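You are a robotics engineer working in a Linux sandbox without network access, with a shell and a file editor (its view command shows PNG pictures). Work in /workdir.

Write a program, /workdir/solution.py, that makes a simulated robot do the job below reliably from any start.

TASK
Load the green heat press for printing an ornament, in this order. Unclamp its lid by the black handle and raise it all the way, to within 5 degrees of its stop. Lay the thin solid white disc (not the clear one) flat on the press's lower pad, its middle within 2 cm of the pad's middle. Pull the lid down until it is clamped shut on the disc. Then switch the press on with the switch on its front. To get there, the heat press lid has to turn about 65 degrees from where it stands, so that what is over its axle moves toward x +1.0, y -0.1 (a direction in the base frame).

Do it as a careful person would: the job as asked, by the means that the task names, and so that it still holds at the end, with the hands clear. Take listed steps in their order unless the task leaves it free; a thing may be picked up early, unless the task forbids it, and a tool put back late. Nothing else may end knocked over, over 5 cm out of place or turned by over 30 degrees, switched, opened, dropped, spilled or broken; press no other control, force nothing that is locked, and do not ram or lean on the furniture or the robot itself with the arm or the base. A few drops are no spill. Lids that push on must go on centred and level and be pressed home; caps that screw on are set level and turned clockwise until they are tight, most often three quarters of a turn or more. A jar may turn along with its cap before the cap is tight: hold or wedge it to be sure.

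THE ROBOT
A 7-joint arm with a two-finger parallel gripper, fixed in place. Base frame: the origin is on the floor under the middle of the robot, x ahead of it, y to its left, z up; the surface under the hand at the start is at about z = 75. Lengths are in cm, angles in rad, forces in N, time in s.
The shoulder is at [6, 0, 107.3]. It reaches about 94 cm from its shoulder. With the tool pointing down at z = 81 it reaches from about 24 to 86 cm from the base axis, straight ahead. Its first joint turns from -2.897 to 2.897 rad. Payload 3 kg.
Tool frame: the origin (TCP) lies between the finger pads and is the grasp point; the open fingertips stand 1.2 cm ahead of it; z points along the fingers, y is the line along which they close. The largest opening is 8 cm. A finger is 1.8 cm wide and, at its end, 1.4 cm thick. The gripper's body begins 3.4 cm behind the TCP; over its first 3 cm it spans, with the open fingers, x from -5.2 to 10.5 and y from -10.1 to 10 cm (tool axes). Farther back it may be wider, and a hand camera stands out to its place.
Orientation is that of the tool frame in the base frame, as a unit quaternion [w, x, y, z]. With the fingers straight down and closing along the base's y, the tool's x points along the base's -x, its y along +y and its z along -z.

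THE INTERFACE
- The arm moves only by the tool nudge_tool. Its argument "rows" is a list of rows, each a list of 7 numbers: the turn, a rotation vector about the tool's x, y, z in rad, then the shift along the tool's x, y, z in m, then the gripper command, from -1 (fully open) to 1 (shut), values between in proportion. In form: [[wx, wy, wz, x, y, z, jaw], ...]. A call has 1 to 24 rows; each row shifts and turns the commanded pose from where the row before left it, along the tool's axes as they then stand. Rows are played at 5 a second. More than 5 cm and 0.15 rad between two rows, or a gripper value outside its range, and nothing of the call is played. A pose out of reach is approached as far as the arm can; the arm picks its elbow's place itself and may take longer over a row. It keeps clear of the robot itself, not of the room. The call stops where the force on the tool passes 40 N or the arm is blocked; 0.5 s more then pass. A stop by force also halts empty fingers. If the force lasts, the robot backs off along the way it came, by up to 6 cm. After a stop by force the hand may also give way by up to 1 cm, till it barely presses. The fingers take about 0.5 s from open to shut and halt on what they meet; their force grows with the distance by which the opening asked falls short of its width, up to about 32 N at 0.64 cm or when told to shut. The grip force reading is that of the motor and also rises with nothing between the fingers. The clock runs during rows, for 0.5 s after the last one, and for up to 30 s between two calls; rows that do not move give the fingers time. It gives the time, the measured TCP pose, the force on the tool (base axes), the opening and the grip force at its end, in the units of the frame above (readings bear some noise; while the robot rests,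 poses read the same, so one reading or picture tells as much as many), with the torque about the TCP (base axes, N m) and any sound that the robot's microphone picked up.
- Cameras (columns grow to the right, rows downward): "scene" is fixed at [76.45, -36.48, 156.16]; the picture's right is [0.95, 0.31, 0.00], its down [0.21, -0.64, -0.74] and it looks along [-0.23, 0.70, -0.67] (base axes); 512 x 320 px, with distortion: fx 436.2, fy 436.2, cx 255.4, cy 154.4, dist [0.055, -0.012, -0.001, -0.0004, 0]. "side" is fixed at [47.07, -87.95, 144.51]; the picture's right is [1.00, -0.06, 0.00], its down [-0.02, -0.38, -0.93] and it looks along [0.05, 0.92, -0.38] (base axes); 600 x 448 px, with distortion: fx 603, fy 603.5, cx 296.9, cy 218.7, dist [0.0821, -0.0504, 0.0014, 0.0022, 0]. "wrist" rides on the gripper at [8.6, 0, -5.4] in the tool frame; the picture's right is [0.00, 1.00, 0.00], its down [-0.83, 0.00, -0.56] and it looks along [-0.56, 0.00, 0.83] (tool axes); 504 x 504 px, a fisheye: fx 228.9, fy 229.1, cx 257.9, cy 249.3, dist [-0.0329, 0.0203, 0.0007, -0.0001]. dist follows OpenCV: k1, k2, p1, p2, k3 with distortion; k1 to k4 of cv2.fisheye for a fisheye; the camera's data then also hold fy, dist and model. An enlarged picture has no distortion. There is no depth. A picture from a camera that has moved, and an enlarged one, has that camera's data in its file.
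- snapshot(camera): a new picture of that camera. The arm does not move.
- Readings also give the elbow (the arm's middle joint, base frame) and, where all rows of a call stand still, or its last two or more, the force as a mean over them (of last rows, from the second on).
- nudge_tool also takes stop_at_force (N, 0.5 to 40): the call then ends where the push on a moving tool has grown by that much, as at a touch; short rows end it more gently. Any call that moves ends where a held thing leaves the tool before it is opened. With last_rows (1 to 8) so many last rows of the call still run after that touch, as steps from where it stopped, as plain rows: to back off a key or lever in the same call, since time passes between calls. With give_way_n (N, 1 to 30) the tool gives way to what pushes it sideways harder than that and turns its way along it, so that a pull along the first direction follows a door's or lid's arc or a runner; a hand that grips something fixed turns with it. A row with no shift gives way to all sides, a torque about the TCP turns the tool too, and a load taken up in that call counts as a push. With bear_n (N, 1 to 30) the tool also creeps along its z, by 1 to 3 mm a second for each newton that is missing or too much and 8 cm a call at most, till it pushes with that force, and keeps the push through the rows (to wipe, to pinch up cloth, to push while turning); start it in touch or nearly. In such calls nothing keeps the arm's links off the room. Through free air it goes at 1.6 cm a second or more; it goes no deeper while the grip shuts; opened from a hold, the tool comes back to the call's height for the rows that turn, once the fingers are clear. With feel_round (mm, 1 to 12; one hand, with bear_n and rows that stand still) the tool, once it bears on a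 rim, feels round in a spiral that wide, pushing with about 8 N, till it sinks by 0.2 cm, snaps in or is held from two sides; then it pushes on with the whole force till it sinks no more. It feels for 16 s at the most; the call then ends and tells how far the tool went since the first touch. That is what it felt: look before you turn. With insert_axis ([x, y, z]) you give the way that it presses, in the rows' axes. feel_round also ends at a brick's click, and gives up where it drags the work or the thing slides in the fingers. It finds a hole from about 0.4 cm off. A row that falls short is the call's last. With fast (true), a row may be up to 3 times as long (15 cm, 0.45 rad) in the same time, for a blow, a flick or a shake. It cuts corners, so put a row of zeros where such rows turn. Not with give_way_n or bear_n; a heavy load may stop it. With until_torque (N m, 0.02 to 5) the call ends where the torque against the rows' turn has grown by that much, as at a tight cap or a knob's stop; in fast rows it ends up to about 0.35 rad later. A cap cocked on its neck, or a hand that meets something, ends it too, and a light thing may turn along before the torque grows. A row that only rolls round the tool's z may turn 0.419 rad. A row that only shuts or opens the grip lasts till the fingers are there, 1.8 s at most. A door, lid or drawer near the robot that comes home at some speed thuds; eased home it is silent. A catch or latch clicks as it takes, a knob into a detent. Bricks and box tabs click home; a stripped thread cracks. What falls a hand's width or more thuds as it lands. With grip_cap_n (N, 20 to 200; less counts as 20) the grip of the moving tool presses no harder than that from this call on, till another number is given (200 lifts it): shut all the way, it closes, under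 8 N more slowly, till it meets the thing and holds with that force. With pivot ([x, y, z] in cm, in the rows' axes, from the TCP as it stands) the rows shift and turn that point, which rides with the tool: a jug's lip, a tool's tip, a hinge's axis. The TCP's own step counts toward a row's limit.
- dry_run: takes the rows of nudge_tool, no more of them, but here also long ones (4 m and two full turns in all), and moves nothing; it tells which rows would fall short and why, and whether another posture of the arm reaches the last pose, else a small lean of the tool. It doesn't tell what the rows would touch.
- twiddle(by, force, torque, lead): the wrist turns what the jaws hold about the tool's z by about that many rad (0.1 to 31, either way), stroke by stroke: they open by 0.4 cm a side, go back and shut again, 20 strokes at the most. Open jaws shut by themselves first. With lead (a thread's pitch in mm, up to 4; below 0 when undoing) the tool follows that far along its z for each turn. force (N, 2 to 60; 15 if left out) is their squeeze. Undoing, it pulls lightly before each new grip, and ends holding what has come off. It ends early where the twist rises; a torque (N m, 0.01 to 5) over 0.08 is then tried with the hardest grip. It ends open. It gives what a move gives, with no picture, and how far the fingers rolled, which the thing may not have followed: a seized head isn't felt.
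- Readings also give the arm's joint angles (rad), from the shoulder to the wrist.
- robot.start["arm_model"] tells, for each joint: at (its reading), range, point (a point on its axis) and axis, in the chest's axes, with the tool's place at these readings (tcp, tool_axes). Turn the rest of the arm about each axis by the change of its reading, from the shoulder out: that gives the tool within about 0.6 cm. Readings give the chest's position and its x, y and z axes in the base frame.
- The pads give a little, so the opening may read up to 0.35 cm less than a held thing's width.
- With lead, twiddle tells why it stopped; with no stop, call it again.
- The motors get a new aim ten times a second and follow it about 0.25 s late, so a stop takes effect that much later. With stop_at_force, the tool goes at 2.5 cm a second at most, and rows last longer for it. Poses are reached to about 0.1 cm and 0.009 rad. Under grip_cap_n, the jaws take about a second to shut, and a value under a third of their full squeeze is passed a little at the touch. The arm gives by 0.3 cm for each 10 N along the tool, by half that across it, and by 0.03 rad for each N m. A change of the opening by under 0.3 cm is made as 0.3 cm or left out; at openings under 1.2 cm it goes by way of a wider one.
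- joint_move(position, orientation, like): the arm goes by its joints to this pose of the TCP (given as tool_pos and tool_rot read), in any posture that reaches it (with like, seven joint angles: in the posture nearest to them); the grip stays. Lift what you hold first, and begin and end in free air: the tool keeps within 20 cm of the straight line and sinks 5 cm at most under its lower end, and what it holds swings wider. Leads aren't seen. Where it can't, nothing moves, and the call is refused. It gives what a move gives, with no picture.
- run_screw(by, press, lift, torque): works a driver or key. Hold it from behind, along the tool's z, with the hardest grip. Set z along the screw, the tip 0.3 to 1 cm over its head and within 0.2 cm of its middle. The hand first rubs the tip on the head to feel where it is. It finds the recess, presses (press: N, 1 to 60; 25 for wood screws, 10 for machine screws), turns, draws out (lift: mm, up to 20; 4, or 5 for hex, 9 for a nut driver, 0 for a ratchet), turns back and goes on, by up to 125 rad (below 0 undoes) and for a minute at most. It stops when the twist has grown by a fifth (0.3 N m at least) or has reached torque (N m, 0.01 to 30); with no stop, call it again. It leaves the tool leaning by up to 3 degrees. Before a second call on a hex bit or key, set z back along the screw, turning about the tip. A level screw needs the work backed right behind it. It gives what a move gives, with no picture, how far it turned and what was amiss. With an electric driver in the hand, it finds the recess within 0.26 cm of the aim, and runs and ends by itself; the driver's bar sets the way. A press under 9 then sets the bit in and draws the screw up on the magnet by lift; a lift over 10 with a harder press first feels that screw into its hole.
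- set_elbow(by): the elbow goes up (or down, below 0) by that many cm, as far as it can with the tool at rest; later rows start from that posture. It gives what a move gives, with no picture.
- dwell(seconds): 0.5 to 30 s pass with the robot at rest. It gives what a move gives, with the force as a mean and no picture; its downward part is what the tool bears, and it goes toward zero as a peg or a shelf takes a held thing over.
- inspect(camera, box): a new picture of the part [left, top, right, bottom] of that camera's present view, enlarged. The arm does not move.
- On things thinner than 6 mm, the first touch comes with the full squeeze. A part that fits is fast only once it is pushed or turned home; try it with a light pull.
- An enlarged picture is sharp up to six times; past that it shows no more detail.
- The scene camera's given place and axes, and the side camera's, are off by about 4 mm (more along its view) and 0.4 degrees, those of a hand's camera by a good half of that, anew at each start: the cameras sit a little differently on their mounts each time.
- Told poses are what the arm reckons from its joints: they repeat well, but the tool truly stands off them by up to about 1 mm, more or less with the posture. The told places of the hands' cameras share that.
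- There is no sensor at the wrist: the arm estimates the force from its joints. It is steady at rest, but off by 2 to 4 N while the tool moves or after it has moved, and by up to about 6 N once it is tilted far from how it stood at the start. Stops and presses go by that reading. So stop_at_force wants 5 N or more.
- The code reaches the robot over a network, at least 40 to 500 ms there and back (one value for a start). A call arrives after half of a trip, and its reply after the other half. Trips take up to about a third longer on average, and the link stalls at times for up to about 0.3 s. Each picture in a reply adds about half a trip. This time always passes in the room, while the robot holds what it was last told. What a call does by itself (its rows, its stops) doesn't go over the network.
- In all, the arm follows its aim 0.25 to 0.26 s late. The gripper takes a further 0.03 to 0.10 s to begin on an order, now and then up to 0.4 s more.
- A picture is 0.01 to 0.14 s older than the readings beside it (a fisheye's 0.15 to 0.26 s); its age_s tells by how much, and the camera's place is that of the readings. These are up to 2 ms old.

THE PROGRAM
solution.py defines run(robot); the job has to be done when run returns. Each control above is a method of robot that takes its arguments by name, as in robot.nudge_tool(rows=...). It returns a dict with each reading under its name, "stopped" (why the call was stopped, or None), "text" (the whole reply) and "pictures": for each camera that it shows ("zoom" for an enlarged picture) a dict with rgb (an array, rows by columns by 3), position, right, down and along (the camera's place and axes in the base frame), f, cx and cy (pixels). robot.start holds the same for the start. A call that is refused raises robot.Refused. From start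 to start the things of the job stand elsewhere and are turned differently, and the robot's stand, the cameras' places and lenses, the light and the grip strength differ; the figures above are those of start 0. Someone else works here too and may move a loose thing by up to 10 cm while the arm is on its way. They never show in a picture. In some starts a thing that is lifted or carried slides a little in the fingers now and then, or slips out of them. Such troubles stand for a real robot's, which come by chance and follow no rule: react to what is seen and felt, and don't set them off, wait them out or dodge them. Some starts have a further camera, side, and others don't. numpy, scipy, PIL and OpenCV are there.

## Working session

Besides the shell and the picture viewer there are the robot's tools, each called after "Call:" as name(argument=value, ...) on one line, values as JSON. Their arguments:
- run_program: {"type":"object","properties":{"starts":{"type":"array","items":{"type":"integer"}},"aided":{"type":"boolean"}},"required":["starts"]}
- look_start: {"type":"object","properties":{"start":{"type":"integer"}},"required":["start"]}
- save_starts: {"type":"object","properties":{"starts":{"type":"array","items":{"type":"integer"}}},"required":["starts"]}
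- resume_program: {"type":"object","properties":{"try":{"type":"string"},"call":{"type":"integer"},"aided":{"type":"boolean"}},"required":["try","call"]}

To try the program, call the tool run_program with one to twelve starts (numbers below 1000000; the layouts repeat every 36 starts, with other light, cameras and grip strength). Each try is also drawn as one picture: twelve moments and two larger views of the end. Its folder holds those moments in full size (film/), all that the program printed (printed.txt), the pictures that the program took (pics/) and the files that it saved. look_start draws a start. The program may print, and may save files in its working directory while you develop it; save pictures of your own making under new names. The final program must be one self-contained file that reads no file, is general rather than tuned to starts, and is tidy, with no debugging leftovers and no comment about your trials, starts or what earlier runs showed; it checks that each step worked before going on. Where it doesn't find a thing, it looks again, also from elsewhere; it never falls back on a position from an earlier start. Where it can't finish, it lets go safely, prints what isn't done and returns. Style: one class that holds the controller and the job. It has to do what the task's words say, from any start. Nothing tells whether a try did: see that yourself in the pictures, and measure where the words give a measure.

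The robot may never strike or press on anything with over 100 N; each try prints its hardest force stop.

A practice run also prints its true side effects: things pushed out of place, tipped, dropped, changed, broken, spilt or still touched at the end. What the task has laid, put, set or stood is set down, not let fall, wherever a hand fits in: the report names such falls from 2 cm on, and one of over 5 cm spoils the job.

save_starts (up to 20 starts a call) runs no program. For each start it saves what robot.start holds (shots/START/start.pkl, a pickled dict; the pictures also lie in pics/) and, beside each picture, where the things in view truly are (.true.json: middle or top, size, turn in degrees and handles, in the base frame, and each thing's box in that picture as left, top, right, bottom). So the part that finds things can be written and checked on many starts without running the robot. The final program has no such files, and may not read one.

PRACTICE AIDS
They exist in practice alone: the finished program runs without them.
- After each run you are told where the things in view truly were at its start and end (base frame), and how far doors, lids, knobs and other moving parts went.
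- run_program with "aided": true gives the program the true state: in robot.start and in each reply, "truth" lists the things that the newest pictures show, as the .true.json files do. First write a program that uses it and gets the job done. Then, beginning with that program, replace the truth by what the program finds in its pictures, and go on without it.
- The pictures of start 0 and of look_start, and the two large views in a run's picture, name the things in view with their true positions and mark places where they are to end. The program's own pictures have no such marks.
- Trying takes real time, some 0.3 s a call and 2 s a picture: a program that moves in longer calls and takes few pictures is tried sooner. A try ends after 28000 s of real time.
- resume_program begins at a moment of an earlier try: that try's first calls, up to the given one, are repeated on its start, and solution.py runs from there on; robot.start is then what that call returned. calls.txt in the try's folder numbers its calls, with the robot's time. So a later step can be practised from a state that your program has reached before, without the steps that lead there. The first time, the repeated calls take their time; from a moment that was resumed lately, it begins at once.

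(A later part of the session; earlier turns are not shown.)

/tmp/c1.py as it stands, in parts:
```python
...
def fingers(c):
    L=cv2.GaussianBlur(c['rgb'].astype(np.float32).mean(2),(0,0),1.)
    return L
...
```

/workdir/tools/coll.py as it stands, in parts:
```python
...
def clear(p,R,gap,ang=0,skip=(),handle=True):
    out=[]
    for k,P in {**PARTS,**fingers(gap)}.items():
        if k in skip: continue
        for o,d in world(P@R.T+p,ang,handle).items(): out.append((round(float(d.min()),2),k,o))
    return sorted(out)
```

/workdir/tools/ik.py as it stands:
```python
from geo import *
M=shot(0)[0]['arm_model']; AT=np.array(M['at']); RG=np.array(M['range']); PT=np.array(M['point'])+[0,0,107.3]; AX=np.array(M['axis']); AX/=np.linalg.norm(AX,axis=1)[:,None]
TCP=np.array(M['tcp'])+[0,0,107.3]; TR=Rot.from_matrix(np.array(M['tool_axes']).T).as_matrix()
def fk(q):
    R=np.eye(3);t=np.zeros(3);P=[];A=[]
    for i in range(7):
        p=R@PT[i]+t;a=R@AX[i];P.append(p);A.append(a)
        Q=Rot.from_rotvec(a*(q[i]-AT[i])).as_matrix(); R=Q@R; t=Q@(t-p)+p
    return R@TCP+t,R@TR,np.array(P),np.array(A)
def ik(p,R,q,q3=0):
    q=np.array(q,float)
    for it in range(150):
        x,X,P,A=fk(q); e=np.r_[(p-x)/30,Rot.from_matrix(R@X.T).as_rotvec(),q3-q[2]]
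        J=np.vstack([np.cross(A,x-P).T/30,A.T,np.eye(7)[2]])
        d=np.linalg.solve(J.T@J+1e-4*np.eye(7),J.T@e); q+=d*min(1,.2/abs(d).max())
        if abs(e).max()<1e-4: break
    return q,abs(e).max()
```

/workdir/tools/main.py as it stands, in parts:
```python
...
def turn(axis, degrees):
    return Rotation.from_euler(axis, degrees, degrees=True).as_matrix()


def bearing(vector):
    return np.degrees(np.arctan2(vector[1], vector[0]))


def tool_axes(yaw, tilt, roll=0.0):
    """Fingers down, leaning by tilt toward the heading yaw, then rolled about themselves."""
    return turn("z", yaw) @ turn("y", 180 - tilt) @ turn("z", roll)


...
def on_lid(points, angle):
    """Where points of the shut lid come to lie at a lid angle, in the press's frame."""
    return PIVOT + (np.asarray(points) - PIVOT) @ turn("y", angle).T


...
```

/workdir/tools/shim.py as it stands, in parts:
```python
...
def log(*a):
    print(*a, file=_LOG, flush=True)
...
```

Call:
run_program(starts=[125,119,131,132,135,136,137,140])

```text
start 125: the program ran to its end; ended at 147 s after 78 calls; force stops 0; side effects: none; picture: runs/020_start125/film.png
truly, at the start (base frame, cm): heat press lid middle [71.4, 29.0, 84.0], turned to -0.0 degrees (shut 0.0, open 65.0); white print blank middle [45.1, 0.0, 75.1], turned 8.0 degrees; heat press switch middle [61.4, 24.3, 77.1], slid to 0.0 (shut 0.0, open 1.4); engraver switch middle [73.3, -1.3, 95.0], slid to 0.0 (shut 0.0, open 1.4); start key middle [78.0, 4.0, 98.7], slid to -0.0 (shut 0.0, open 0.2)
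truly, at the end (base frame, cm): heat press lid middle [71.4, 29.0, 84.1], turned to 0.1 degrees (shut 0.0, open 65.0); white print blank middle [70.6, 28.4, 81.1], turned 9.0 degrees; heat press switch middle [61.4, 22.9, 77.1], slid to 1.4 (shut 0.0, open 1.4); heat press middle [76.8, 29.3, 81.2], turned -87.0 degrees; engraver switch middle [73.3, -1.3, 95.0], slid to 0.0 (shut 0.0, open 1.4); start key middle [78.0, 4.0, 98.7], slid to -0.0 (shut 0.0, open 0.2); clear acrylic blank middle [64.5, -6.5, 75.1], turned -90.0 degrees; laser engraver middle [84.0, 4.0, 86.8], turned -90.0 degrees; engraver drawer middle [81.5, 4.0, 78.1], slid to 0.0 (shut 0.0, open 15.5)
truly, parts that move: heat press lid turns from 0 (shut) to 65 (open) degrees: -0 at the start, -0 to 65 on the way, 0.1 at the end; heat press switch slides from 0 (shut) to 14 (open) mm: 0 at the start, 0 to 14 on the way, 14 at the end; engraver switch slides from 0 (shut) to 14 (open) mm: 0 at the start, 0 to 0 on the way, 0 at the end; start key slides from 0 (shut) to 2 (open) mm: -0 at the start, -0 to -0 on the way, -0 at the end; engraver drawer slides from 0 (shut) to 155 (open) mm: 0 at the start, 0 to 0 on the way, 0 at the end; turntable plate turns from 0 (shut) to 360 (open) degrees: 0 at the start, 0 to 0 on the way, 0 at the end
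The disc is clamped in the press and the press is on.

start 119: the program ran to its end; ended at 121 s after 70 calls; force stops 0; side effects: none; picture: runs/020_start119/film.png
truly, at the start (base frame, cm): heat press lid middle [73.6, 32.0, 84.0], turned to -0.0 degrees (shut 0.0, open 65.0); white print blank middle [41.2, -11.7, 75.1], turned 155.0 degrees; heat press switch middle [63.4, 27.7, 77.1], slid to 0.0 (shut 0.0, open 1.4); engraver switch middle [73.4, -1.3, 95.0], slid to 0.0 (shut 0.0, open 1.4); start key middle [78.0, 4.0, 98.7], slid to -0.0 (shut 0.0, open 0.2)
truly, at the end (base frame, cm): heat press lid middle [73.6, 31.9, 84.1], turned to 0.1 degrees (shut 0.0, open 65.0); white print blank middle [72.6, 31.6, 81.1], turned 155.0 degrees; heat press pad top [73.0, 31.9, 81.0], turned -90.0 degrees; heat press switch middle [63.3, 27.6, 77.1], slid to 0.0 (shut 0.0, open 1.4); start key middle [78.0, 4.0, 98.7], slid to -0.0 (shut 0.0, open 0.2); engraver switch middle [73.4, -1.3, 95.0], slid to 0.0 (shut 0.0, open 1.4)
truly, parts that move: heat press lid turns from 0 (shut) to 65 (open) degrees: -0 at the start, -0 to 65 on the way, 0.1 at the end; heat press switch slides from 0 (shut) to 14 (open) mm: 0 at the start, 0 to 0 on the way, 0 at the end; engraver switch slides from 0 (shut) to 14 (open) mm: 0 at the start, 0 to 0 on the way, 0 at the end; start key slides from 0 (shut) to 2 (open) mm: -0 at the start, -0 to -0 on the way, -0 at the end; engraver drawer slides from 0 (shut) to 155 (open) mm: 0 at the start, 0 to 0 on the way, 0 at the end; turntable switch slides from 0 (shut) to 14 (open) mm: 0 at the start, 0 to 0 on the way, 0 at the end; turntable plate turns from 0 (shut) to 360 (open) degrees: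 0 at the start, 0 to 0 on the way, 0 at the end; kitchen scale tare button slides from 0 (shut) to 2 (open) mm: -0 at the start, -0 to -0 on the way, -0 at the end
Gave up: the arm did not arrive (out of reach). Not done: clamp the lid, switch the press on.

start 131: the program ran to its end; ended at 146 s after 78 calls; force stops 0; side effects: none; picture: runs/020_start131/film.png
truly, at the start (base frame, cm): heat press lid middle [73.1, 31.4, 84.0], turned to -0.0 degrees (shut 0.0, open 65.0); white print blank middle [47.9, 24.2, 75.1], turned -92.0 degrees; heat press switch middle [62.8, 27.3, 77.1], slid to 0.0 (shut 0.0, open 1.4); engraver switch middle [73.3, -1.3, 95.0], slid to 0.0 (shut 0.0, open 1.4); start key middle [78.0, 4.0, 98.7], slid to -0.0 (shut 0.0, open 0.2); turntable switch middle [62.8, -19.3, 76.7], slid to 0.0 (shut 0.0, open 1.4); clear acrylic blank middle [64.5, -6.5, 75.1], turned -90.0 degrees; turntable plate middle [71.0, -20.0, 79.2], turned to 0.0 degrees (shut 0.0, open 360.0); display turntable middle [71.0, -20.0, 76.8], turned -90.0 degrees; laser engraver middle [84.0, 4.0, 86.8], turned -90.0 degrees
truly, at the end (base frame, cm): heat press lid middle [73.0, 31.3, 84.1], turned to 0.1 degrees (shut 0.0, open 65.0); white print blank middle [72.2, 30.6, 81.1], turned -92.0 degrees; heat press switch middle [62.7, 25.7, 77.1], slid to 1.4 (shut 0.0, open 1.4); heat press middle [78.4, 31.2, 81.2], turned -91.0 degrees; start key middle [78.0, 4.0, 98.7], slid to -0.0 (shut 0.0, open 0.2); engraver switch middle [73.3, -1.3, 95.0], slid to 0.0 (shut 0.0, open 1.4); laser engraver middle [84.0, 4.0, 86.8], turned -90.0 degrees; clear acrylic blank middle [64.5, -6.5, 75.1], turned -90.0 degrees; engraver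 drawer middle [81.5, 4.0, 78.1], slid to 0.0 (shut 0.0, open 15.5)
truly, parts that move: heat press lid turns from 0 (shut) to 65 (open) degrees: -0 at the start, -0 to 65 on the way, 0.1 at the end; heat press switch slides from 0 (shut) to 14 (open) mm: 0 at the start, 0 to 14 on the way, 14 at the end; engraver switch slides from 0 (shut) to 14 (open) mm: 0 at the start, 0 to 0 on the way, 0 at the end; start key slides from 0 (shut) to 2 (open) mm: -0 at the start, -0 to -0 on the way, -0 at the end; turntable switch slides from 0 (shut) to 14 (open) mm: 0 at the start, 0 to 0 on the way, 0 at the end; turntable plate turns from 0 (shut) to 360 (open) degrees: 0 at the start, 0 to 0 on the way, 0 at the end; engraver drawer slides from 0 (shut) to 155 (open) mm: 0 at the start, 0 to 0 on the way, 0 at the end
The disc is clamped in the press and the press is on.

start 132: the program ran to its end; ended at 228 s after 123 calls; force stops 0; side effects: none; picture: runs/020_start132/film.png
truly, at the start (base frame, cm): heat press lid middle [68.6, 32.0, 84.0], turned to -0.0 degrees (shut 0.0, open 65.0); white print blank middle [40.3, 28.9, 75.1], turned 177.0 degrees; heat press switch middle [58.4, 27.7, 77.1], slid to 0.0 (shut 0.0, open 1.4)
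truly, at the end (base frame, cm): heat press lid middle [68.6, 31.9, 84.1], turned to 0.1 degrees (shut 0.0, open 65.0); white print blank middle [68.0, 31.4, 81.1], turned 168.0 degrees; heat press switch middle [58.3, 26.2, 77.1], slid to 1.4 (shut 0.0, open 1.4); heat press middle [74.0, 32.0, 81.2], turned -90.0 degrees; start key middle [73.0, 4.0, 98.7], slid to -0.0 (shut 0.0, open 0.2); engraver switch middle [68.4, -1.3, 95.0], slid to 0.0 (shut 0.0, open 1.4); laser engraver middle [79.0, 4.0, 86.8], turned -90.0 degrees; clear acrylic blank middle [59.5, -6.5, 75.1], turned -90.0 degrees; engraver drawer middle [76.5, 4.0, 78.1], slid to 0.0 (shut 0.0, open 15.5)
truly, parts that move: heat press lid turns from 0 (shut) to 65 (open) degrees: -0 at the start, -0 to 65 on the way, 0.1 at the end; heat press switch slides from 0 (shut) to 14 (open) mm: 0 at the start, 0 to 14 on the way, 14 at the end; engraver switch slides from 0 (shut) to 14 (open) mm: 0 at the start, 0 to 0 on the way, 0 at the end; start key slides from 0 (shut) to 2 (open) mm: -0 at the start, -0 to -0 on the way, -0 at the end; engraver drawer slides from 0 (shut) to 155 (open) mm: 0 at the start, 0 to 0 on the way, 0 at the end; turntable switch slides from 0 (shut) to 14 (open) mm: 0 at the start, 0 to 0 on the way, 0 at the end; turntable plate turns from 0 (shut) to 360 (open) degrees: 0 at the start, 0 to 0 on the way, 0 at the end
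The disc is clamped in the press and the press is on.

start 135: the program ran to its end; ended at 160 s after 76 calls; force stops 0; side effects: none; picture: runs/020_start135/film.png
truly, at the start (base frame, cm): heat press lid middle [74.7, -29.4, 84.0], turned to -0.0 degrees (shut 0.0, open 65.0); white print blank middle [59.1, -16.3, 75.1], turned -38.0 degrees; heat press switch middle [64.4, -25.2, 77.1], slid to 0.0 (shut 0.0, open 1.4); engraver switch middle [50.9, -52.8, 95.0], slid to 0.0 (shut 0.0, open 1.4); start key middle [58.0, -52.3, 98.7], slid to -0.0 (shut 0.0, open 0.2); laser engraver middle [62.2, -56.6, 86.8], turned -135.0 degrees; clear acrylic blank middle [41.0, -50.2, 75.1], turned -135.0 degrees
truly, at the end (base frame, cm): heat press lid middle [74.6, -29.4, 84.1], turned to 0.1 degrees (shut 0.0, open 65.0); white print blank middle [73.6, -29.1, 81.1], turned -38.0 degrees; heat press switch middle [63.3, -26.3, 77.1], slid to 1.4 (shut 0.0, open 1.4); heat press middle [78.4, -33.2, 81.2], turned -135.0 degrees; start key middle [58.0, -52.3, 98.7], slid to -0.0 (shut 0.0, open 0.2); engraver switch middle [50.9, -52.8, 95.0], slid to 0.0 (shut 0.0, open 1.4); laser engraver middle [62.2, -56.6, 86.8], turned -135.0 degrees; clear acrylic blank middle [41.0, -50.2, 75.1], turned -135.0 degrees; engraver drawer middle [60.4, -54.8, 78.1], slid to 0.0 (shut 0.0, open 15.5)
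truly, parts that move: heat press lid turns from 0 (shut) to 65 (open) degrees: -0 at the start, -0 to 65 on the way, 0.1 at the end; heat press switch slides from 0 (shut) to 14 (open) mm: 0 at the start, 0 to 14 on the way, 14 at the end; engraver switch slides from 0 (shut) to 14 (open) mm: 0 at the start, 0 to 0 on the way, 0 at the end; start key slides from 0 (shut) to 2 (open) mm: -0 at the start, -0 to -0 on the way, -0 at the end; engraver drawer slides from 0 (shut) to 155 (open) mm: 0 at the start, 0 to 0 on the way, 0 at the end; turntable switch slides from 0 (shut) to 14 (open) mm: 0 at the start, 0 to 0 on the way, 0 at the end; turntable plate turns from 0 (shut) to 360 (open) degrees: 0 at the start, 0 to 0 on the way, 0 at the end
The disc is clamped in the press and the press is on.

start 136: the program ran to its end; ended at 149 s after 83 calls; force stops 0; side effects: none; picture: runs/020_start136/film.png
truly, at the start (base frame, cm): heat press lid middle [78.6, 32.0, 84.0], turned to -0.0 degrees (shut 0.0, open 65.0); white print blank middle [62.5, 2.9, 75.1], turned 150.0 degrees; heat press switch middle [68.4, 27.7, 77.1], slid to 0.0 (shut 0.0, open 1.4)
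truly, at the end (base frame, cm): heat press lid middle [78.6, 32.0, 84.1], turned to 0.1 degrees (shut 0.0, open 65.0); white print blank middle [77.9, 31.2, 81.1], turned 150.0 degrees; heat press switch middle [68.3, 26.2, 77.1], slid to 1.4 (shut 0.0, open 1.4); heat press middle [84.0, 32.0, 81.2], turned -90.0 degrees; start key middle [83.0, 4.0, 98.7], slid to -0.0 (shut 0.0, open 0.2); engraver switch middle [78.4, -1.3, 95.0], slid to 0.0 (shut 0.0, open 1.4); laser engraver middle [89.0, 4.0, 86.8], turned -90.0 degrees; clear acrylic blank middle [69.5, -6.5, 75.1], turned -90.0 degrees; engraver drawer middle [86.5, 4.0, 78.1], slid to 0.0 (shut 0.0, open 15.5)
truly, parts that move: heat press lid turns from 0 (shut) to 65 (open) degrees: -0 at the start, -0 to 65 on the way, 0.1 at the end; heat press switch slides from 0 (shut) to 14 (open) mm: 0 at the start, 0 to 14 on the way, 14 at the end; engraver switch slides from 0 (shut) to 14 (open) mm: 0 at the start, 0 to 0 on the way, 0 at the end; start key slides from 0 (shut) to 2 (open) mm: -0 at the start, -0 to -0 on the way, -0 at the end; engraver drawer slides from 0 (shut) to 155 (open) mm: 0 at the start, 0 to 0 on the way, 0 at the end; turntable switch slides from 0 (shut) to 14 (open) mm: 0 at the start, 0 to 0 on the way, 0 at the end; turntable plate turns from 0 (shut) to 360 (open) degrees: 0 at the start, 0 to 0 on the way, 0 at the end
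The disc is clamped in the press and the press is on.

start 137: the program ran to its end; ended at 138 s after 77 calls; force stops 0; side effects: none; picture: runs/020_start137/film.png
truly, at the start (base frame, cm): heat press lid middle [78.6, 37.0, 84.0], turned to -0.0 degrees (shut 0.0, open 65.0); white print blank middle [63.6, 17.8, 75.1], turned -74.0 degrees; heat press switch middle [68.4, 32.7, 77.1], slid to 0.0 (shut 0.0, open 1.4); engraver switch middle [78.4, 3.7, 95.0], slid to 0.0 (shut 0.0, open 1.4); start key middle [83.0, 9.0, 98.7], slid to -0.0 (shut 0.0, open 0.2)
truly, at the end (base frame, cm): heat press lid middle [78.6, 36.9, 84.1], turned to 0.1 degrees (shut 0.0, open 65.0); white print blank middle [77.7, 36.3, 81.1], turned -75.0 degrees; heat press switch middle [68.3, 31.2, 77.1], slid to 1.4 (shut 0.0, open 1.4); heat press middle [84.0, 36.9, 81.2], turned -90.0 degrees; start key middle [83.0, 9.0, 98.7], slid to -0.0 (shut 0.0, open 0.2); engraver switch middle [78.4, 3.7, 95.0], slid to 0.0 (shut 0.0, open 1.4); laser engraver middle [89.0, 9.0, 86.8], turned -90.0 degrees; clear acrylic blank middle [69.5, -1.5, 75.1], turned -90.0 degrees; engraver drawer middle [86.5, 9.0, 78.1], slid to 0.0 (shut 0.0, open 15.5)
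truly, parts that move: heat press lid turns from 0 (shut) to 65 (open) degrees: -0 at the start, -0 to 65 on the way, 0.1 at the end; heat press switch slides from 0 (shut) to 14 (open) mm: 0 at the start, 0 to 14 on the way, 14 at the end; engraver switch slides from 0 (shut) to 14 (open) mm: 0 at the start, 0 to 0 on the way, 0 at the end; start key slides from 0 (shut) to 2 (open) mm: -0 at the start, -0 to -0 on the way, -0 at the end; engraver drawer slides from 0 (shut) to 155 (open) mm: 0 at the start, 0 to 0 on the way, 0 at the end; turntable switch slides from 0 (shut) to 14 (open) mm: 0 at the start, 0 to 0 on the way, 0 at the end; turntable plate turns from 0 (shut) to 360 (open) degrees: 0 at the start, 0 to 0 on the way, 0 at the end
The disc is clamped in the press and the press is on.

start 140: the program ran to its end; ended at 162 s after 79 calls; force stops 0; side effects: none; picture: runs/020_start140/film.png
truly, at the start (base frame, cm): heat press lid middle [75.3, 39.1, 84.0], turned to -0.0 degrees (shut 0.0, open 65.0); white print blank middle [57.4, -1.6, 75.1], turned -81.0 degrees; heat press switch middle [64.8, 35.4, 77.1], slid to 0.0 (shut 0.0, open 1.4); engraver switch middle [78.4, 3.7, 95.0], slid to 0.0 (shut 0.0, open 1.4); start key middle [83.0, 9.0, 98.7], slid to -0.0 (shut 0.0, open 0.2)
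truly, at the end (base frame, cm): heat press lid middle [75.3, 39.0, 84.1], turned to 0.1 degrees (shut 0.0, open 65.0); white print blank middle [74.3, 38.5, 81.1], turned -81.0 degrees; heat press switch middle [64.7, 33.9, 77.1], slid to 1.4 (shut 0.0, open 1.4); heat press middle [80.7, 38.7, 81.2], turned -93.0 degrees; start key middle [83.0, 9.0, 98.7], slid to -0.0 (shut 0.0, open 0.2); engraver switch middle [78.4, 3.7, 95.0], slid to 0.0 (shut 0.0, open 1.4)
truly, parts that move: heat press lid turns from 0 (shut) to 65 (open) degrees: -0 at the start, -0 to 65 on the way, 0.1 at the end; heat press switch slides from 0 (shut) to 14 (open) mm: 0 at the start, 0 to 14 on the way, 14 at the end; engraver switch slides from 0 (shut) to 14 (open) mm: 0 at the start, 0 to 0 on the way, 0 at the end; start key slides from 0 (shut) to 2 (open) mm: -0 at the start, -0 to -0 on the way, -0 at the end; engraver drawer slides from 0 (shut) to 155 (open) mm: 0 at the start, 0 to 0 on the way, 0 at the end; turntable switch slides from 0 (shut) to 14 (open) mm: 0 at the start, 0 to 0 on the way, 0 at the end; turntable plate turns from 0 (shut) to 360 (open) degrees: 0 at the start, 0 to 0 on the way, 0 at the end; kitchen scale tare button slides from 0 (shut) to 2 (open) mm: -0 at the start, -0 to -0 on the way, -0 at the end
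The disc is clamped in the press and the press is on.
```

```bash
cd /workdir && grep -v "fit\|time:" runs/020_start119/log.txt | cut -c1-200 | awk 'NR<4||NR>8' | sed 's/  */ /g'; echo; grep -v "fit\|time:" runs/020_start132/log.txt | sed 's/  */ /g; s/elb.*\]//' | sed -n '14,80p' | cut -c1-160
```

```text
 7 8.2 take_posture<take_handle [-26.95 -3.99 94.44] F [2. 0. 3.] gap 8.01 elb [-61. -26. 139.] q [ 0.67 0.02 0.17 2.66 -2.12 1.02 1.16] 
 8 9.6 take_handle<open_lid [-21.03 -0.02 92.74] F [ 2. -0. 3.] gap 5.99 elb [-55. -22. 136.] q [ 0.65 0.22 0.15 2.44 -2.16 1.01 1.14] 
 10 11.5 take_handle<open_lid [-16.24 -0. 91.35] F [ 1. -1. 3.] gap 5.99 elb [-52. -21. 134.] q [ 0.6 0.33 0.12 2.31 -2.24 0.97 1.14] 
 16 28.6 swing<open_lid [ 7.51 -0.03 111.5 ] F [ 0. -2. 0.] gap 2.8 elb [-45. -25. 131.] q [ 0.28 0.52 0.17 1.5 -1.03 0.45 -0.38] 
 17 29.6 set_gap<swing [ 7.51 -0.03 111.5 ] F [ 0. -2. 1.] gap 2.77 elb [-45. -25. 131.] q [ 0.27 0.52 0.17 1.5 -1.03 0.45 -0.38] 
 18 33.6 swing<open_lid [ 9.37 0.06 111.99] F [-2. -1. -0.] gap 2.8 elb [-44. -25. 129.] q [ 0.26 0.57 0.18 1.41 -0.99 0.47 -0.44] STOP stopped in row 17: the force on the tool chang
 19 34.8 set_gap<leave_handle [ 9.39 0.05 112.06] F [-0. -1. 2.] gap 6.02 elb [-44. -25. 130.] q [ 0.26 0.57 0.18 1.41 -0.99 0.47 -0.44] 
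 20 36.9 back_off<leave_handle [ 1.48 -0.03 118.18] F [ 2. -0. 1.] gap 6.02 elb [-51. -26. 135.] q [ 0.26 0.29 0.22 1.69 -0.96 0.5 -0.42] 
 21 39.5 leave_handle<open_lid [-25.07 -5.94 109.98] F [1. 1. 1.] gap 8.01 elb [-72. -32. 140.] q [ 0.36 -0.39 0.23 2.56 -0.53 0.51 0.06] 
 22 42.1 overview<open_lid [-26.04 -3.92 112.04] F [ 1. -1. 1.] gap 8.01 elb [-74. -30. 139.] q [ 0.22 -0.43 0.44 2.52 -0.36 0.56 0.94] 
 disc [-5.62 3.73 81.3 ] r 3.84 e 0.15 b -0.10
 26 44.6 find_disc<load_disc [-30.12 -19.84 112.15] F [1. 0. 0.] gap 8.01 elb [-75. -35. 139.] q [ 0.34 -0.53 -0.01 2.47 -0. 1.21 0.34] 
 disc [-31.55 -43.55 75.3 ] r 3.73 e 0.97 b 0.15
 29 47.8 pick_disc<load_disc [-31.61 -43.83 87.4 ] F [1. 1. 1.] gap 8.01 elb [-63. -36. 140.] q [ 0.11 -0.14 -0.47 2.86 -0.11 0.34 -0.25] 
 30 49.9 pick_disc<load_disc [-31.45 -43.5 79.23] F [ 2. -0. 2.] gap 8.01 elb [-52. -34. 136.] q [ 0.01 0.22 -0.17 2.79 0.65 0.08 -0.8 ] 
 disc [-31.47 -43.89 75.3 ] r 3.70 e 0.87 b 0.14
 34 51.5 pick_disc<load_disc [-31.37 -43.83 79.23] F [1. 0. 1.] gap 8.01 elb [-52. -34. 136.] q [ 0. 0.22 -0.18 2.79 0.65 0.08 -0.81] 
 disc [-31.48 -43.88 75.3 ] r 3.70 e 0.87 b 0.18
 38 53.4 pick_disc<load_disc [-31.42 -43.83 77.46] F [ 0. -1. 1.] gap 8.01 elb [-50. -35. 135.] q [-0.12 0.29 -0.04 2.76 0.76 0.03 -0.91] 
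 39 55.0 touch_down<pick_disc [-31.45 -43.87 76.74] F [ 1. -1. 1.] gap 8.01 elb [-49. -35. 135.] q [-0.17 0.32 0.02 2.74 0.79 0. -0.94] 
 40 56.2 touch_down<pick_disc [-31.45 -43.86 76.66] F [ 1. -0. 2.] gap 8.01 elb [-49. -35. 135.] q [-0.18 0.32 0.02 2.74 0.79 0. -0.94] 
 41 59.3 touch_down<pick_disc [-31.41 -43.82 76.31] F [1. 1. 3.] gap 8.01 elb [-49. -36. 134.] q [-0.2 0.34 0.05 2.74 0.8 -0.01 -0.95] STOP stopped in row 13: the force on the tool changed
 42 60.7 set_gap<pick_disc [-31.37 -43.84 76.32] F [1. 1. 1.] gap 7.45 elb [-49. -35. 134.] q [-0.18 0.34 0.03 2.74 0.79 -0. -0.94] 
 43 66.1 carry_disc<load_disc [-22.55 -13.79 77.99] F [1. 0. 1.] gap 7.45 elb [-51. -19. 133.] q [ 0.85 0.44 -0.36 2.46 0.51 0.24 0.03] 
 44 71.5 carry_disc<load_disc [-0.56 -0.27 83.99] F [ 0. -1. -0.] gap 7.45 elb [-45. -14. 123.] q [ 0.82 0.84 -0.43 1.56 0.36 0.65 0.28] 
 45 72.5 carry_disc<load_disc [-0.57 -0.28 83.98] F [ 0. -1. -0.] gap 7.45 elb [-45. -14. 123.] q [ 0.82 0.84 -0.43 1.56 0.36 0.65 0.28] 
 46 74.2 touch_down<carry_disc [-0.37 -0.55 82.85] F [1. 0. 2.] gap 7.45 elb [-44. -14. 122.] q [ 0.81 0.87 -0.42 1.55 0.37 0.64 0.27] 
 47 75.4 touch_down<carry_disc [-0.38 -0.52 82.74] F [1. 0. 2.] gap 7.45 elb [-44. -14. 122.] q [ 0.81 0.87 -0.42 1.55 0.37 0.64 0.27] 
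 48 78.5 touch_down<carry_disc [-0.35 -0.53 82.36] F [ 1. -1. 2.] gap 7.42 elb [-44. -14. 122.] q [ 0.81 0.87 -0.42 1.54 0.37 0.63 0.27] STOP stopped in row 12: the force on the tool changed
 49 79.5 set_gap<leave_disc [-0.35 -0.52 82.36] F [ 1. -0. 2.] gap 8.01 elb [-44. -14. 122.] q [ 0.81 0.87 -0.42 1.54 0.37 0.63 0.27] 
 50 82.7 leave_disc<load_disc [-15.99 -2.38 93.34] F [ 1. -0. 0.] gap 8.01 elb [-56. -20. 136.] q [ 1.15 0.29 -0.6 2.19 0.11 0.55 0.48] 
 51 84.9 overview<load_disc [-26. -3.89 111.99] F [ 1. -1. 1.] gap 8.01 elb [-65. -40. 139.] q [ 1.25 -0.44 -0.52 2.47 -0.93 0.78 1.32] 
 disc [-0.3 -0.32 81.3 ] r 3.76 e 0.99 b 0.33
 55 88.0 take_handle<close_lid [-24.98 -5.91 108.01] F [ 2. -1. 2.] gap 6.02 elb [-62. -41. 138.] q [ 1.4 -0.44 -0.75 2.49 -0.95 0.77 0.33] 
 56 90.6 take_handle<close_lid [ 0.83 0.12 118.13] F [ 2. -0. 1.] gap 6.02 elb [-55. -19. 135.] q [ 1.2 0.36 -0.83 1.76 -0.43 0.34 -0.7 ] 
 57 92.4 take_handle<close_lid [ 4.81 0.04 115.09] F [0. 0. 1.] gap 6.02 elb [-52. -18. 132.] q [ 1.04 0.49 -0.72 1.66 -0.32 0.3 -0.78] 
 58 95.3 take_handle<close_lid [ 8.75 0.08 111.96] F [ 2. -1. 3.] gap 6.02 elb [-48. -17. 129.] q [ 0.9 0.62 -0.62 1.52 -0.24 0.28 -0.83] 
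 59 96.7 set_gap<take_handle [ 8.76 0.08 112.13] F [ 2. -1. 5.] gap 2.38 elb [-48. -17. 129.] q [ 0.9 0.62 -0.62 1.52 -0.25 0.28 -0.83] 
 60 98.1 set_gap<swing [ 8.75 0.07 111.91] F [ 1. -1. 3.] gap 2.77 elb [-48. -17. 129.] q [ 0.9 0.62 -0.62 1.52 -0.25 0.28 -0.83] 
 61 103.5 swing<close_lid [-10.38 0.04 94.27] F [ 3. -1. 3.] gap 2.8 elb [-65. -2. 118.] q [ 1.77 1.17 -1.31 2.29 -0.22 -0.38 -0.13] 
 62 104.5 swing<close_lid [-10.4 0.05 94.24] F [ 3. -2. 4.] gap 2.8 elb [-65. -2. 118.] q [ 1.77 1.17 -1.31 2.29 -0.22 -0.38 -0.13] 
 63 105.6 set_gap<close_lid [-10.4 0.05 94.22] F [ 3. -1. 1.] gap 2.38 elb [-65. -2. 118.] q [ 1.77 1.16 -1.31 2.29 -0.22 -0.38 -0.13] 
 64 110.8 close_lid<run [-11.51 0.01 90.08] F [ 7. -3. 10.] gap 2.38 elb [-68. 0. 106.] q [ 1.86 1.54 -1.28 2.3 0.06 -0.44 0. ] click
 65 112.8 set_gap<leave_handle [-11.5 0.02 90.1 ] F [ 2. -1. 4.] gap 5.99 elb [-68. 0. 106.] q [ 1.86 1.54 -1.28 2.3 0.06 -0.44 0. ] 
 66 115.0 back_off<leave_handle [-21.34 0.13 92.13] F [ 2. -1. 2.] gap 5.99 elb [-78. -2. 108.] q [ 2.18 1.47 -1.28 2.57 0.1 -0.38 -0. ] 
 67 117.6 leave_handle<close_lid [-25. -6.06 110.01] F [ 2. -1. 0.] gap 7.98 elb [-78. -22. 136.] q [ 2.85 0.6 -2.22 2.58 0.26 0.45 -0.51] 
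 68 119.0 overview<close_lid [-25.45 -5.21 110.82] F [ 1. -1. 0.] gap 7.98 elb [-79. -22. 136.] q [ 2.86 0.62 -2.22 2.56 0.26 0.48 -0.13] short
 69 120.0 set_gap<let_go [-25.43 -5.22 110.81] F [ 1. -1. -0.] gap 7.98 elb [-79. -22. 136.] q [ 2.86 0.62 -2.22 2.56 0.26 0.48 -0.13] 
 70 120.8 back_off<let_go [-25.43 -5.22 110.81] F [ 1. -2. 0.] gap 7.98 elb [-79. -22. 136.] q [ 2.86 0.62 -2.22 2.56 0.26 0.48 -0.13] short

 21 45.2 leave_handle<open_lid [-25.06 -5.87 109.97] F [ 1. 1. -0.] gap 7.94  
 22 48.0 overview<open_lid [-26.04 -3.93 112. ] F [ 2. 0. -0.] gap 7.94  
 disc [-5.58 3.62 81.3 ] r 3.93 e 0.17 b -0.13
 26 51.7 find_disc<load_disc [-30.06 -19.88 112.07] F [2. 1. 1.] gap 7.94  
 disc [-27.63 -3.03 75.3 ] r 3.73 e 0.96 b 0.14
 29 55.5 pick_disc<load_disc [-27.63 -2.99 87.28] F [ 2. 1. -2.] gap 7.94  
 30 57.8 pick_disc<load_disc [-27.6 -3.11 79.33] F [ 1. -0. 0.] gap 7.94  
 disc [-27.73 -2.97 75.3 ] r 3.72 e 0.88 b 0.21
 34 60.8 pick_disc<load_disc [-27.78 -3.02 77.51] F [1. 0. 1.] gap 7.94  
 35 62.6 touch_down<pick_disc [-27.73 -3.06 76.85] F [ 2. -0. 0.] gap 7.94  
 36 64.0 touch_down<pick_disc [-27.76 -3.05 76.74] F [2. 0. 1.] gap 7.94  
 37 67.1 touch_down<pick_disc [-27.74 -3.03 76.27] F [3. 1. 2.] gap 7.94  STOP stopped in row 12: the force on the tool changed by as much as was asked; the co 
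 38 68.5 set_gap<pick_disc [-27.74 -3.03 76.27] F [2. 1. 2.] gap 7.42  
 39 72.1 carry_disc<load_disc [-15.25 -2.21 81.63] F [-1. -0. -1.] gap 0.0  STOP stopped in row 14: the held thing left the tool; the commanded pose is now the 
 40 73.7 set_gap<leave_disc [-15.24 -2.22 81.63] F [-1. -1. -2.] gap 8.0  
 41 76.3 leave_disc<load_disc [-16.01 -2.5 92.59] F [ 1. -0. -2.] gap 8.0  
 42 78.7 overview<load_disc [-26.02 -4.08 111.96] F [ 2. 1. -1.] gap 8.0  
 disc [-5.79 4.85 81.3 ] r 3.73 e 0.16 b -0.15
 46 82.3 find_disc<load_disc [-30.05 -20.04 112.02] F [ 2. 3. -1.] gap 8.0  
 disc [-17.35 -2.42 75.3 ] r 3.75 e 0.96 b 0.19
 49 86.4 pick_disc<load_disc [-17.41 -2.47 87.26] F [ 1. 0. -1.] gap 8.0  
 50 88.6 pick_disc<load_disc [-17.39 -2.47 79.22] F [ 0. -1. -1.] gap 8.0  
 disc [-24.7 2.97 75.3 ] r 3.69 e 0.87 b 0.07
 54 92.7 pick_disc<load_disc [-24.72 2.95 83.32] F [ 3. -0. -0.] gap 8.0  
 55 94.5 pick_disc<load_disc [-24.76 2.93 79.3 ] F [ 0. -0. -2.] gap 8.0  
 disc [-24.8 3.06 75.3 ] r 3.70 e 0.89 b 0.19
 59 97.5 pick_disc<load_disc [-24.89 2.98 77.45] F [1. 1. 0.] gap 8.0  
 60 99.3 touch_down<pick_disc [-24.85 3.05 76.86] F [ 0. 2. -0.] gap 8.0  
 61 100.7 touch_down<pick_disc [-24.87 3.04 76.72] F [ 0. 2. -1.] gap 8.0  
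 62 104.0 touch_down<pick_disc [-24.82 3.05 76.26] F [-1. -0. -0.] gap 7.97  STOP stopped in row 12: the force on the tool changed by as much as was asked; the 
 63 105.8 set_gap<pick_disc [-24.83 3.05 76.26] F [-0. -0. -0.] gap 7.39  
 64 107.5 carry_disc<load_disc [-23.3 1.62 77.94] F [-0. 1. -1.] gap 0.0  STOP stopped in row 5: the held thing left the tool; the commanded pose is now the me 
 65 109.1 set_gap<leave_disc [-23.28 1.59 77.94] F [-0. 1. -2.] gap 8.0  
 66 111.7 leave_disc<load_disc [-23.28 -2.46 88.96] F [ 1. 1. -2.] gap 8.0  
 67 114.0 overview<load_disc [-25.97 -4.01 112.07] F [ 1. -0. -1.] gap 8.0  
 disc [-5.62 3.76 81.3 ] r 3.84 e 0.16 b -0.13
 71 117.7 find_disc<load_disc [-30.01 -19.96 112.06] F [ 1. 1. -2.] gap 8.0  
 disc [-24.72 2.95 75.3 ] r 3.75 e 0.97 b 0.15
 74 121.8 pick_disc<load_disc [-24.81 2.95 87.31] F [ 2. 1. -0.] gap 8.0  
 75 123.9 pick_disc<load_disc [-24.8 2.96 79.3 ] F [-0. -0. -0.] gap 8.0  
 disc [-24.87 3.01 75.3 ] r 3.70 e 0.88 b 0.22
 79 127.0 pick_disc<load_disc [-24.93 3.06 77.5 ] F [ 1. -1. -1.] gap 8.0  
 80 128.8 touch_down<pick_disc [-24.9 3.04 76.87] F [ 1. -0. 1.] gap 8.0  
 81 130.2 touch_down<pick_disc [-24.93 3.04 76.74] F [1. 0. 2.] gap 8.0  
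 82 133.5 touch_down<pick_disc [-24.92 3.01 76.26] F [1. 1. 0.] gap 8.0  STOP stopped in row 12: the force on the tool changed by as much as was asked; the co 
 83 135.4 set_gap<pick_disc [-24.91 3.01 76.26] F [1. 1. 0.] gap 7.36  
 84 141.0 carry_disc<load_disc [-1.81 -0.54 83.86] F [-0. 2. -0.] gap 7.36  
 85 142.4 carry_disc<load_disc [-0.38 -0.4 83.99] F [0. 1. 0.] gap 7.36  
 86 144.4 touch_down<carry_disc [-0.32 -0.38 82.81] F [0. 0. 2.] gap 7.36  
 87 145.8 touch_down<carry_disc [-0.32 -0.37 82.73] F [ 1. -0. 2.] gap 7.36  
 88 149.3 touch_down<carry_disc [-0.31 -0.46 82.36] F [0. 1. 1.] gap 7.36  STOP stopped in row 14: the force on the tool changed by as much as was asked; the co
 89 150.7 set_gap<leave_disc [-0.31 -0.46 82.36] F [ 0. 1. -0.] gap 8.0  
 90 154.1 leave_disc<load_disc [-16.07 -2.47 93.3 ] F [ 1. -0. -1.] gap 8.0  
 91 156.5 overview<load_disc [-26.05 -3.96 111.99] F [-0. 2. -1.] gap 8.0  
 disc [ 0.16 -0.48 81.3 ] r 3.78 e 0.99 b 0.36
 95 160.8 take_handle<close_lid [-25.08 -5.93 107.95] F [ 0. 2. -0.] gap 6.02  
 96 163.6 take_handle<close_lid [ 0.93 0.14 118.21] F [-1. 1. -2.] gap 6.02  
 97 165.6 take_handle<close_lid [ 5.03 -0.01 115.09] F [-1. 1. -2.] gap 6.02  
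 98 169.0 take_handle<close_lid [ 9.02 0. 112.03] F [-0. 0. -1.] gap 6.02  
 99 171.2 set_gap<take_handle [ 8.95 0.01 111.94] F [-2. -1. -3.] gap 2.4  
100 173.7 set_gap<swing [ 8.96 0.03 111.83] F [ 0. 0. -1.] gap 2.78  
101 179.3 swing<close_lid [-10.32 -0.01 94.28] F [ 1. -1. 3.] gap 2.85  
102 180.5 swing<close_lid [-10.33 -0.01 94.28] F [ 1. -1. 2.] gap 2.82  
103 181.9 set_gap<close_lid [-10.32 -0.01 94.27] F [-1. -0. 1.] gap 2.4  
104 187.3 close_lid<run [-11.45 -0.02 90.07] F [-4. -4. 3.] gap 2.4  click
105 189.5 set_gap<leave_handle [-11.44 -0.02 90.09] F [-1. -1. -2.] gap 5.98  
106 191.9 back_off<leave_handle [-21.35 -0.06 92.17] F [ 1. 0. -1.] gap 5.98  
```

```bash
cd /workdir && cat > tools/lg.py <<'EOF'
import re,numpy as np,glob
def rows(d):
    out=[]
    for l in open(d+'/log.txt'):
        if ' elb ' not in l: continue
        a=[np.array(x.split(),float) for x in re.findall(r'\[(.*?)\]',l)[:4]]
        t=l.split()
        out.append(dict(n=int(t[0]),t=float(t[1]),who=t[2],p=a[0],F=a[1],elb=a[2],q=a[3],gap=float(re.search(r'gap (\S+)',l).group(1)),stop='STOP' in l,line=l))
    return out
def press(d):
    for l in open(d+'/log.txt'):
        if 'fit yellow 3' in l: return np.array(re.search(r'\[(.*?)\]',l).group(1).split(),float)
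EOF
export PYTHONPATH=$PYTHONPATH:tools; python - <<'EOF'
from lg import *
np.set_printoptions(suppress=True,linewidth=200)
for d in sorted(glob.glob('runs/020_*')):
    R=rows(d); print(d)
    def show(r): print('  ',r['who'][:22].ljust(22),r['p'].round(0),r['elb'],r['q'])
    show([r for r in R if r['who']=='set_gap<leave_disc'][-1])
    show([r for r in R if r['who']=='overview<load_disc'][-1])
    show([r for r in R if r['who']=='close_lid<run'][-1])
    S=[r for r in R if r['who']=='switch_on<run']
    if S:
        show(S[0]); show(min(S,key=lambda r:r['p'][1])); show(S[-1])
EOF
```

```text
runs/020_start119
   set_gap<leave_disc     [-0. -1. 82.] [-44. -14. 122.] [ 0.81  0.87 -0.42  1.54  0.37  0.63  0.27]
   overview<load_disc     [-26.  -4. 112.] [-65. -40. 139.] [ 1.25 -0.44 -0.52  2.47 -0.93  0.78  1.32]
   close_lid<run          [-12.   0.  90.] [-68.   0. 106.] [ 1.86  1.54 -1.28  2.3   0.06 -0.44  0.  ]
runs/020_start125
   set_gap<leave_disc     [-0. -0. 82.] [-41. -14. 125.] [ 0.54  0.73 -0.12  1.73  0.01  0.51  0.4 ]
   overview<load_disc     [-26.  -4. 112.] [-73. -32. 139.] [ 0.66 -0.53 -0.06  2.63 -0.63  0.6   1.01]
   close_lid<run          [-11.   0.  90.] [-54.  -9. 133.] [ 1.27  0.46 -0.66  2.28 -2.4   0.76  1.46]
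   switch_on<run          [-22.  -4.  96.] [-58. -25. 139.] [ 1.67 -0.09 -1.16  2.45 -0.21  0.66  0.62]
   switch_on<run          [-12.  -8.  78.] [-51.  -3. 125.] [ 1.24  0.81 -0.81  2.33 -0.27 -0.13  1.23]
   switch_on<run          [-22.  -4.  96.] [-58. -25. 139.] [ 1.7  -0.09 -1.18  2.44 -0.2   0.66  0.63]
runs/020_start131
   set_gap<leave_disc     [-0. -0. 82.] [-41. -19. 124.] [ 0.47  0.79 -0.03  1.6  -0.12  0.58  0.56]
   overview<load_disc     [-26.  -4. 112.] [-71. -34. 139.] [ 0.59 -0.42  0.07  2.53 -0.6   0.62  1.09]
   close_lid<run          [-11.   0.  90.] [-53. -15. 132.] [ 1.1   0.48 -0.46  2.18 -2.27  0.8   1.32]
   switch_on<run          [-22.  -4.  96.] [-59. -26. 138.] [ 1.26  0.05 -0.7   2.35 -0.03  0.67  0.59]
   switch_on<run          [-12.  -8.  78.] [-52.  -8. 125.] [ 1.22  0.8  -0.78  2.22 -0.48  0.    1.48]
   switch_on<run          [-22.  -4.  96.] [-59. -26. 138.] [ 1.26  0.05 -0.7   2.36 -0.02  0.67  0.59]
runs/020_start132
   set_gap<leave_disc     [-0. -0. 82.] [-40. -16. 126.] [ 0.7   0.72 -0.23  1.77  0.11  0.51  0.45]
   overview<load_disc     [-26.  -4. 112.] [-66. -39. 139.] [ 0.91 -0.52 -0.15  2.59 -0.76  0.74  1.25]
   close_lid<run          [-11.  -0.  90.] [-54. -13. 132.] [ 1.42  0.48 -0.71  2.28 -2.2   0.77  1.39]
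   switch_on<run          [-22.  -4.  96.] [-54. -32. 139.] [ 1.92 -0.16 -1.31  2.45 -0.32  0.69  0.85]
   switch_on<run          [-12.  -8.  78.] [-51.  -7. 125.] [ 1.39  0.8  -0.83  2.36 -0.2  -0.05  1.29]
   switch_on<run          [-22.  -4.  96.] [-53. -33. 139.] [ 1.96 -0.2  -1.36  2.44 -0.39  0.7   0.89]
runs/020_start135
   set_gap<leave_disc     [-0. -0. 82.] [-42. -16. 123.] [-0.37  0.81 -0.03  1.56 -0.09  0.59  0.46]
   overview<load_disc     [-26.  -4. 112.] [-74. -30. 139.] [-0.26 -0.44  0.02  2.57 -0.58  0.55  0.97]
   close_lid<run          [-11.  -0.  90.] [-55. -11. 132.] [ 0.3   0.49 -0.54  2.18 -2.4   0.76  1.42]
   switch_on<run          [-22.  -4.  96.] [-61. -22. 139.] [ 0.54  0.06 -0.85  2.36  0.    0.66  0.47]
   switch_on<run          [-12.  -8.  78.] [-52.  -5. 124.] [ 0.37  0.83 -0.75  2.23 -0.13 -0.06  1.1 ]
   switch_on<run          [-22.  -4.  96.] [-61. -22. 138.] [ 0.58  0.06 -0.88  2.36  0.02  0.66  0.46]
runs/020_start136
   set_gap<leave_disc     [-0. -1. 82.] [-45. -18. 119.] [ 0.5   0.97 -0.11  1.27  0.01  0.73  0.44]
   overview<load_disc     [-26.  -4. 112.] [-71. -33. 140.] [ 0.73 -0.26 -0.13  2.38 -0.67  0.6   1.08]
   close_lid<run          [-12.  -0.  90.] [-69.   0. 105.] [ 1.71  1.6  -1.34  2.14 -0.1  -0.45  0.15]
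   switch_on<run          [-22.  -4.  96.] [-65. -16. 135.] [ 1.6   0.39 -1.11  2.15  0.44  0.78  0.22]
   switch_on<run          [-12.  -8.  78.] [-58.  -5. 119.] [ 1.28  1.   -0.77  2.02  0.6   0.1   0.56]
   switch_on<run          [-22.  -4.  96.] [-65. -17. 135.] [ 1.56  0.37 -1.08  2.15  0.41  0.77  0.24]
runs/020_start137
   set_gap<leave_disc     [-0. -1. 82.] [-44. -22. 116.] [ 0.49  1.06 -0.01  1.1  -0.11  0.82  0.55]
   overview<load_disc     [-26.  -4. 112.] [-70. -35. 140.] [ 0.71 -0.18 -0.04  2.3  -0.67  0.62  1.14]
   close_lid<run          [-11.  -0.  90.] [-59. -13. 126.] [ 1.28  0.75 -0.72  1.87 -2.1   0.54  1.32]
   switch_on<run          [-22.  -4.  96.] [-62. -23. 135.] [ 1.29  0.32 -0.73  2.06  0.23  0.78  0.43]
   switch_on<run          [-12.  -8.  78.] [-57. -11. 120.] [ 1.24  0.96 -0.73  1.97  0.17  0.14  0.95]
   switch_on<run          [-22.  -4.  96.] [-62. -23. 135.] [ 1.26  0.32 -0.7   2.07  0.23  0.76  0.44]
runs/020_start140
   set_gap<leave_disc     [-0. -0. 82.] [-42. -24. 118.] [ 0.61  0.98 -0.12  1.25 -0.02  0.76  0.62]
   overview<load_disc     [-26.  -4. 112.] [-64. -41. 140.] [ 0.95 -0.18 -0.15  2.27 -0.72  0.75  1.32]
   close_lid<run          [-12.   0.  90.] [-59. -16. 125.] [ 1.48  0.8  -0.86  1.91 -1.86  0.52  1.24]
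   switch_on<run          [-22.  -4.  96.] [-60. -27. 135.] [ 1.5   0.33 -0.86  2.09  0.27  0.78  0.55]
   switch_on<run          [-12.  -8.  78.] [-57. -14. 120.] [ 1.4   0.98 -0.8   2.    0.25  0.22  1.02]
   switch_on<run          [-22.  -4.  96.] [-60. -27. 135.] [ 1.48  0.32 -0.84  2.1   0.25  0.77  0.56]
```

```bash
cd /workdir && export PYTHONPATH=$PYTHONPATH:tools; cat > /tmp/sim.py <<'EOF'
from lg import *
import main as S, coll
from ik import *
np.set_printoptions(suppress=True,linewidth=200)
def nearest(p,R,like):
    best=None
    for q3 in np.arange(-0.6,1.3,0.1):
        q=np.array(like,float); q[2]=q3
        q,e=ik(p,R,q,q3)
        if e<1e-3 and (best is None or np.linalg.norm(q-like)<best[0]): best=(np.linalg.norm(q-like),q)
    return best[1]
ALL=np.vstack([*coll.PARTS.values(),*coll.fingers(8).values()])
def check(name,P,q0,pl,Rl,wrist,lid):
    Z=S.turn('z',P[2]); O=np.r_[P[:2],0]; p=Z@pl+O; R=Z@Rl
    h=np.radians(S.bearing(p-20*R[:,2])); q1=nearest(p,R,np.array([h-.4,.4,.4,2.2,*wrist]))
    p0=fk(q0)[0]; dev=0; vm=-99; cl=(99,); vmin=99
    for t in np.linspace(0,1,11):
        x,X,J,_=fk(q0+t*(q1-q0)); d=(p-p0)/(np.linalg.norm(p-p0)+1e-9); w=x-p0
        dev=max(dev,np.linalg.norm(w-d*(w@d))); xl=(x-O)@Z; Xl=Z.T@X
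        H=ALL@Xl.T+xl; vm=max(vm,H[:,1].max()); vmin=min(vmin,H[:,1].min()); cl=min(cl,coll.clear(xl,Xl,8,lid)[0])
    print('  ',name,'dev %.1f vmax %.1f vmin %.1f'%(dev,vm,vmin),cl,q1.round(2),((J[3]-O)@Z).round(0))
for d in sorted(glob.glob('runs/020_*')):
    R=rows(d); P=press(d); print(d)
    q0=[r for r in R if r['who']=='overview<load_disc'][-1]['q']
    A=S.tool_axes(0,52,-90); check('close',P,q0,S.on_lid(S.HANDLE,65)-16*A[:,2]-[0,4,0],A,(-1.8,.9,.8),65)
    A=S.tool_axes(0,74,-90); check('open ',P,q0,S.on_lid(S.HANDLE,0)-16*A[:,2]-[0,4,0],A,(-1.8,.9,.8),0)
    Sw=[r for r in R if r['who']=='switch_on<run']
    if Sw: check('switch',P,Sw[0]['q'],np.array([-23,-7,86]),S.tool_axes(-25,34,-8),(-1.2,.9,1.8),0)
EOF
python /tmp/sim.py
```

```text
runs/020_start119
   close dev 2.8 vmax 7.5 vmin -15.0 (14.08, 'tipL', 'handle') [-0.05  0.07  0.5   1.9  -0.9   0.49 -0.47] [-57. -29. 138.]
   open  dev 2.4 vmax 7.2 vmin -15.3 (10.64, 'body', 'table') [ 0.44  0.03  0.4   2.66 -2.13  1.02  1.16] [-60. -26. 139.]
runs/020_start125
   close dev 1.3 vmax 7.3 vmin -15.0 (14.08, 'tipL', 'handle') [ 0.07 -0.04  0.3   2.04 -0.78  0.36 -0.61] [-59. -24. 139.]
   open  dev 3.3 vmax 7.2 vmin -15.7 (10.64, 'body', 'table') [ 0.38 -0.1   0.4   2.8  -2.26  0.96  1.25] [-63. -22. 140.]
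   switch dev 2.9 vmax 6.1 vmin -16.5 (5.36, 'tipL', 'handle') [ 0.09  0.17  0.4   2.53 -1.51  0.51  2.12] [-53. -22. 137.]
runs/020_start131
   close dev 1.6 vmax 7.4 vmin -15.0 (14.08, 'tipL', 'handle') [ 0.03  0.04  0.4   1.93 -0.88  0.48 -0.47] [-57. -29. 139.]
   open  dev 3.2 vmax 6.6 vmin -15.9 (10.64, 'body', 'table') [ 0.45  0.01  0.4   2.68 -2.11  1.03  1.17] [-60. -26. 139.]
   switch dev 1.8 vmax 5.8 vmin -16.6 (6.06, 'body', 'handle') [ 0.18  0.24  0.4   2.44 -1.38  0.6   2.1 ] [-52. -26. 136.]
runs/020_start132
   close dev 1.5 vmax 7.2 vmin -15.0 (14.08, 'tipL', 'handle') [ 0.16 -0.08  0.3   2.05 -0.86  0.46 -0.45] [-57. -29. 139.]
   open  dev 2.6 vmax 6.8 vmin -15.4 (10.64, 'body', 'table') [ 0.56 -0.06  0.4   2.76 -2.02  1.05  1.18] [-59. -26. 139.]
   switch dev 2.9 vmax 5.9 vmin -16.4 (5.05, 'tipL', 'handle') [ 0.23  0.17  0.4   2.53 -1.37  0.59  2.16] [-50. -26. 137.]
runs/020_start135
   close dev 1.4 vmax 7.3 vmin -15.0 (14.08, 'tipL', 'handle') [-0.83  0.05  0.4   1.93 -0.82  0.4  -0.58] [-59. -25. 138.]
   open  dev 3.5 vmax 6.6 vmin -16.0 (10.64, 'body', 'table') [-0.37 -0.02  0.3   2.71 -2.27  0.97  1.22] [-63. -23. 139.]
   switch dev 2.2 vmax 5.9 vmin -16.6 (5.73, 'body', 'handle') [-0.63  0.23  0.3   2.44 -1.46  0.51  2.07] [-54. -23. 136.]
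runs/020_start136
   close dev 3.4 vmax 8.9 vmin -15.0 (14.08, 'tipL', 'handle') [-0.3   0.29  0.8   1.7  -1.05  0.59 -0.46] [-57. -31. 136.]
   open  dev 3.2 vmax 7.0 vmin -15.8 (10.64, 'body', 'table') [ 0.33  0.12  0.4   2.54 -2.24  0.98  1.15] [-63. -26. 138.]
   switch dev 2.8 vmax 6.3 vmin -18.2 (6.09, 'box', 'handle') [ 0.12  0.35  0.4   2.28 -1.39  0.6   1.99] [-55. -27. 134.]
runs/020_start137
   close dev 4.0 vmax 8.9 vmin -15.0 (14.08, 'tipL', 'handle') [-0.18  0.37  0.8   1.59 -1.13  0.7  -0.41] [-54. -34. 135.]
   open  dev 3.0 vmax 6.4 vmin -15.9 (10.64, 'body', 'table') [ 0.42  0.19  0.4   2.45 -2.15  1.02  1.08] [-61. -29. 137.]
   switch dev 2.2 vmax 5.9 vmin -17.4 (6.33, 'box', 'handle') [ 0.22  0.41  0.4   2.19 -1.31  0.67  1.98] [-54. -30. 133.]
runs/020_start140
   close dev 2.8 vmax 8.3 vmin -15.0 (14.08, 'tipL', 'handle') [-0.06  0.27  0.7   1.67 -1.08  0.74 -0.31] [-52. -38. 136.]
   open  dev 2.5 vmax 6.5 vmin -15.6 (10.64, 'body', 'table') [ 0.56  0.22  0.4   2.42 -1.96  1.12  1.04] [-56. -32. 137.]
   switch dev 2.1 vmax 6.0 vmin -17.4 (6.12, 'box', 'handle') [ 0.34  0.39  0.4   2.21 -1.22  0.75  2.06] [-50. -33. 134.]
```

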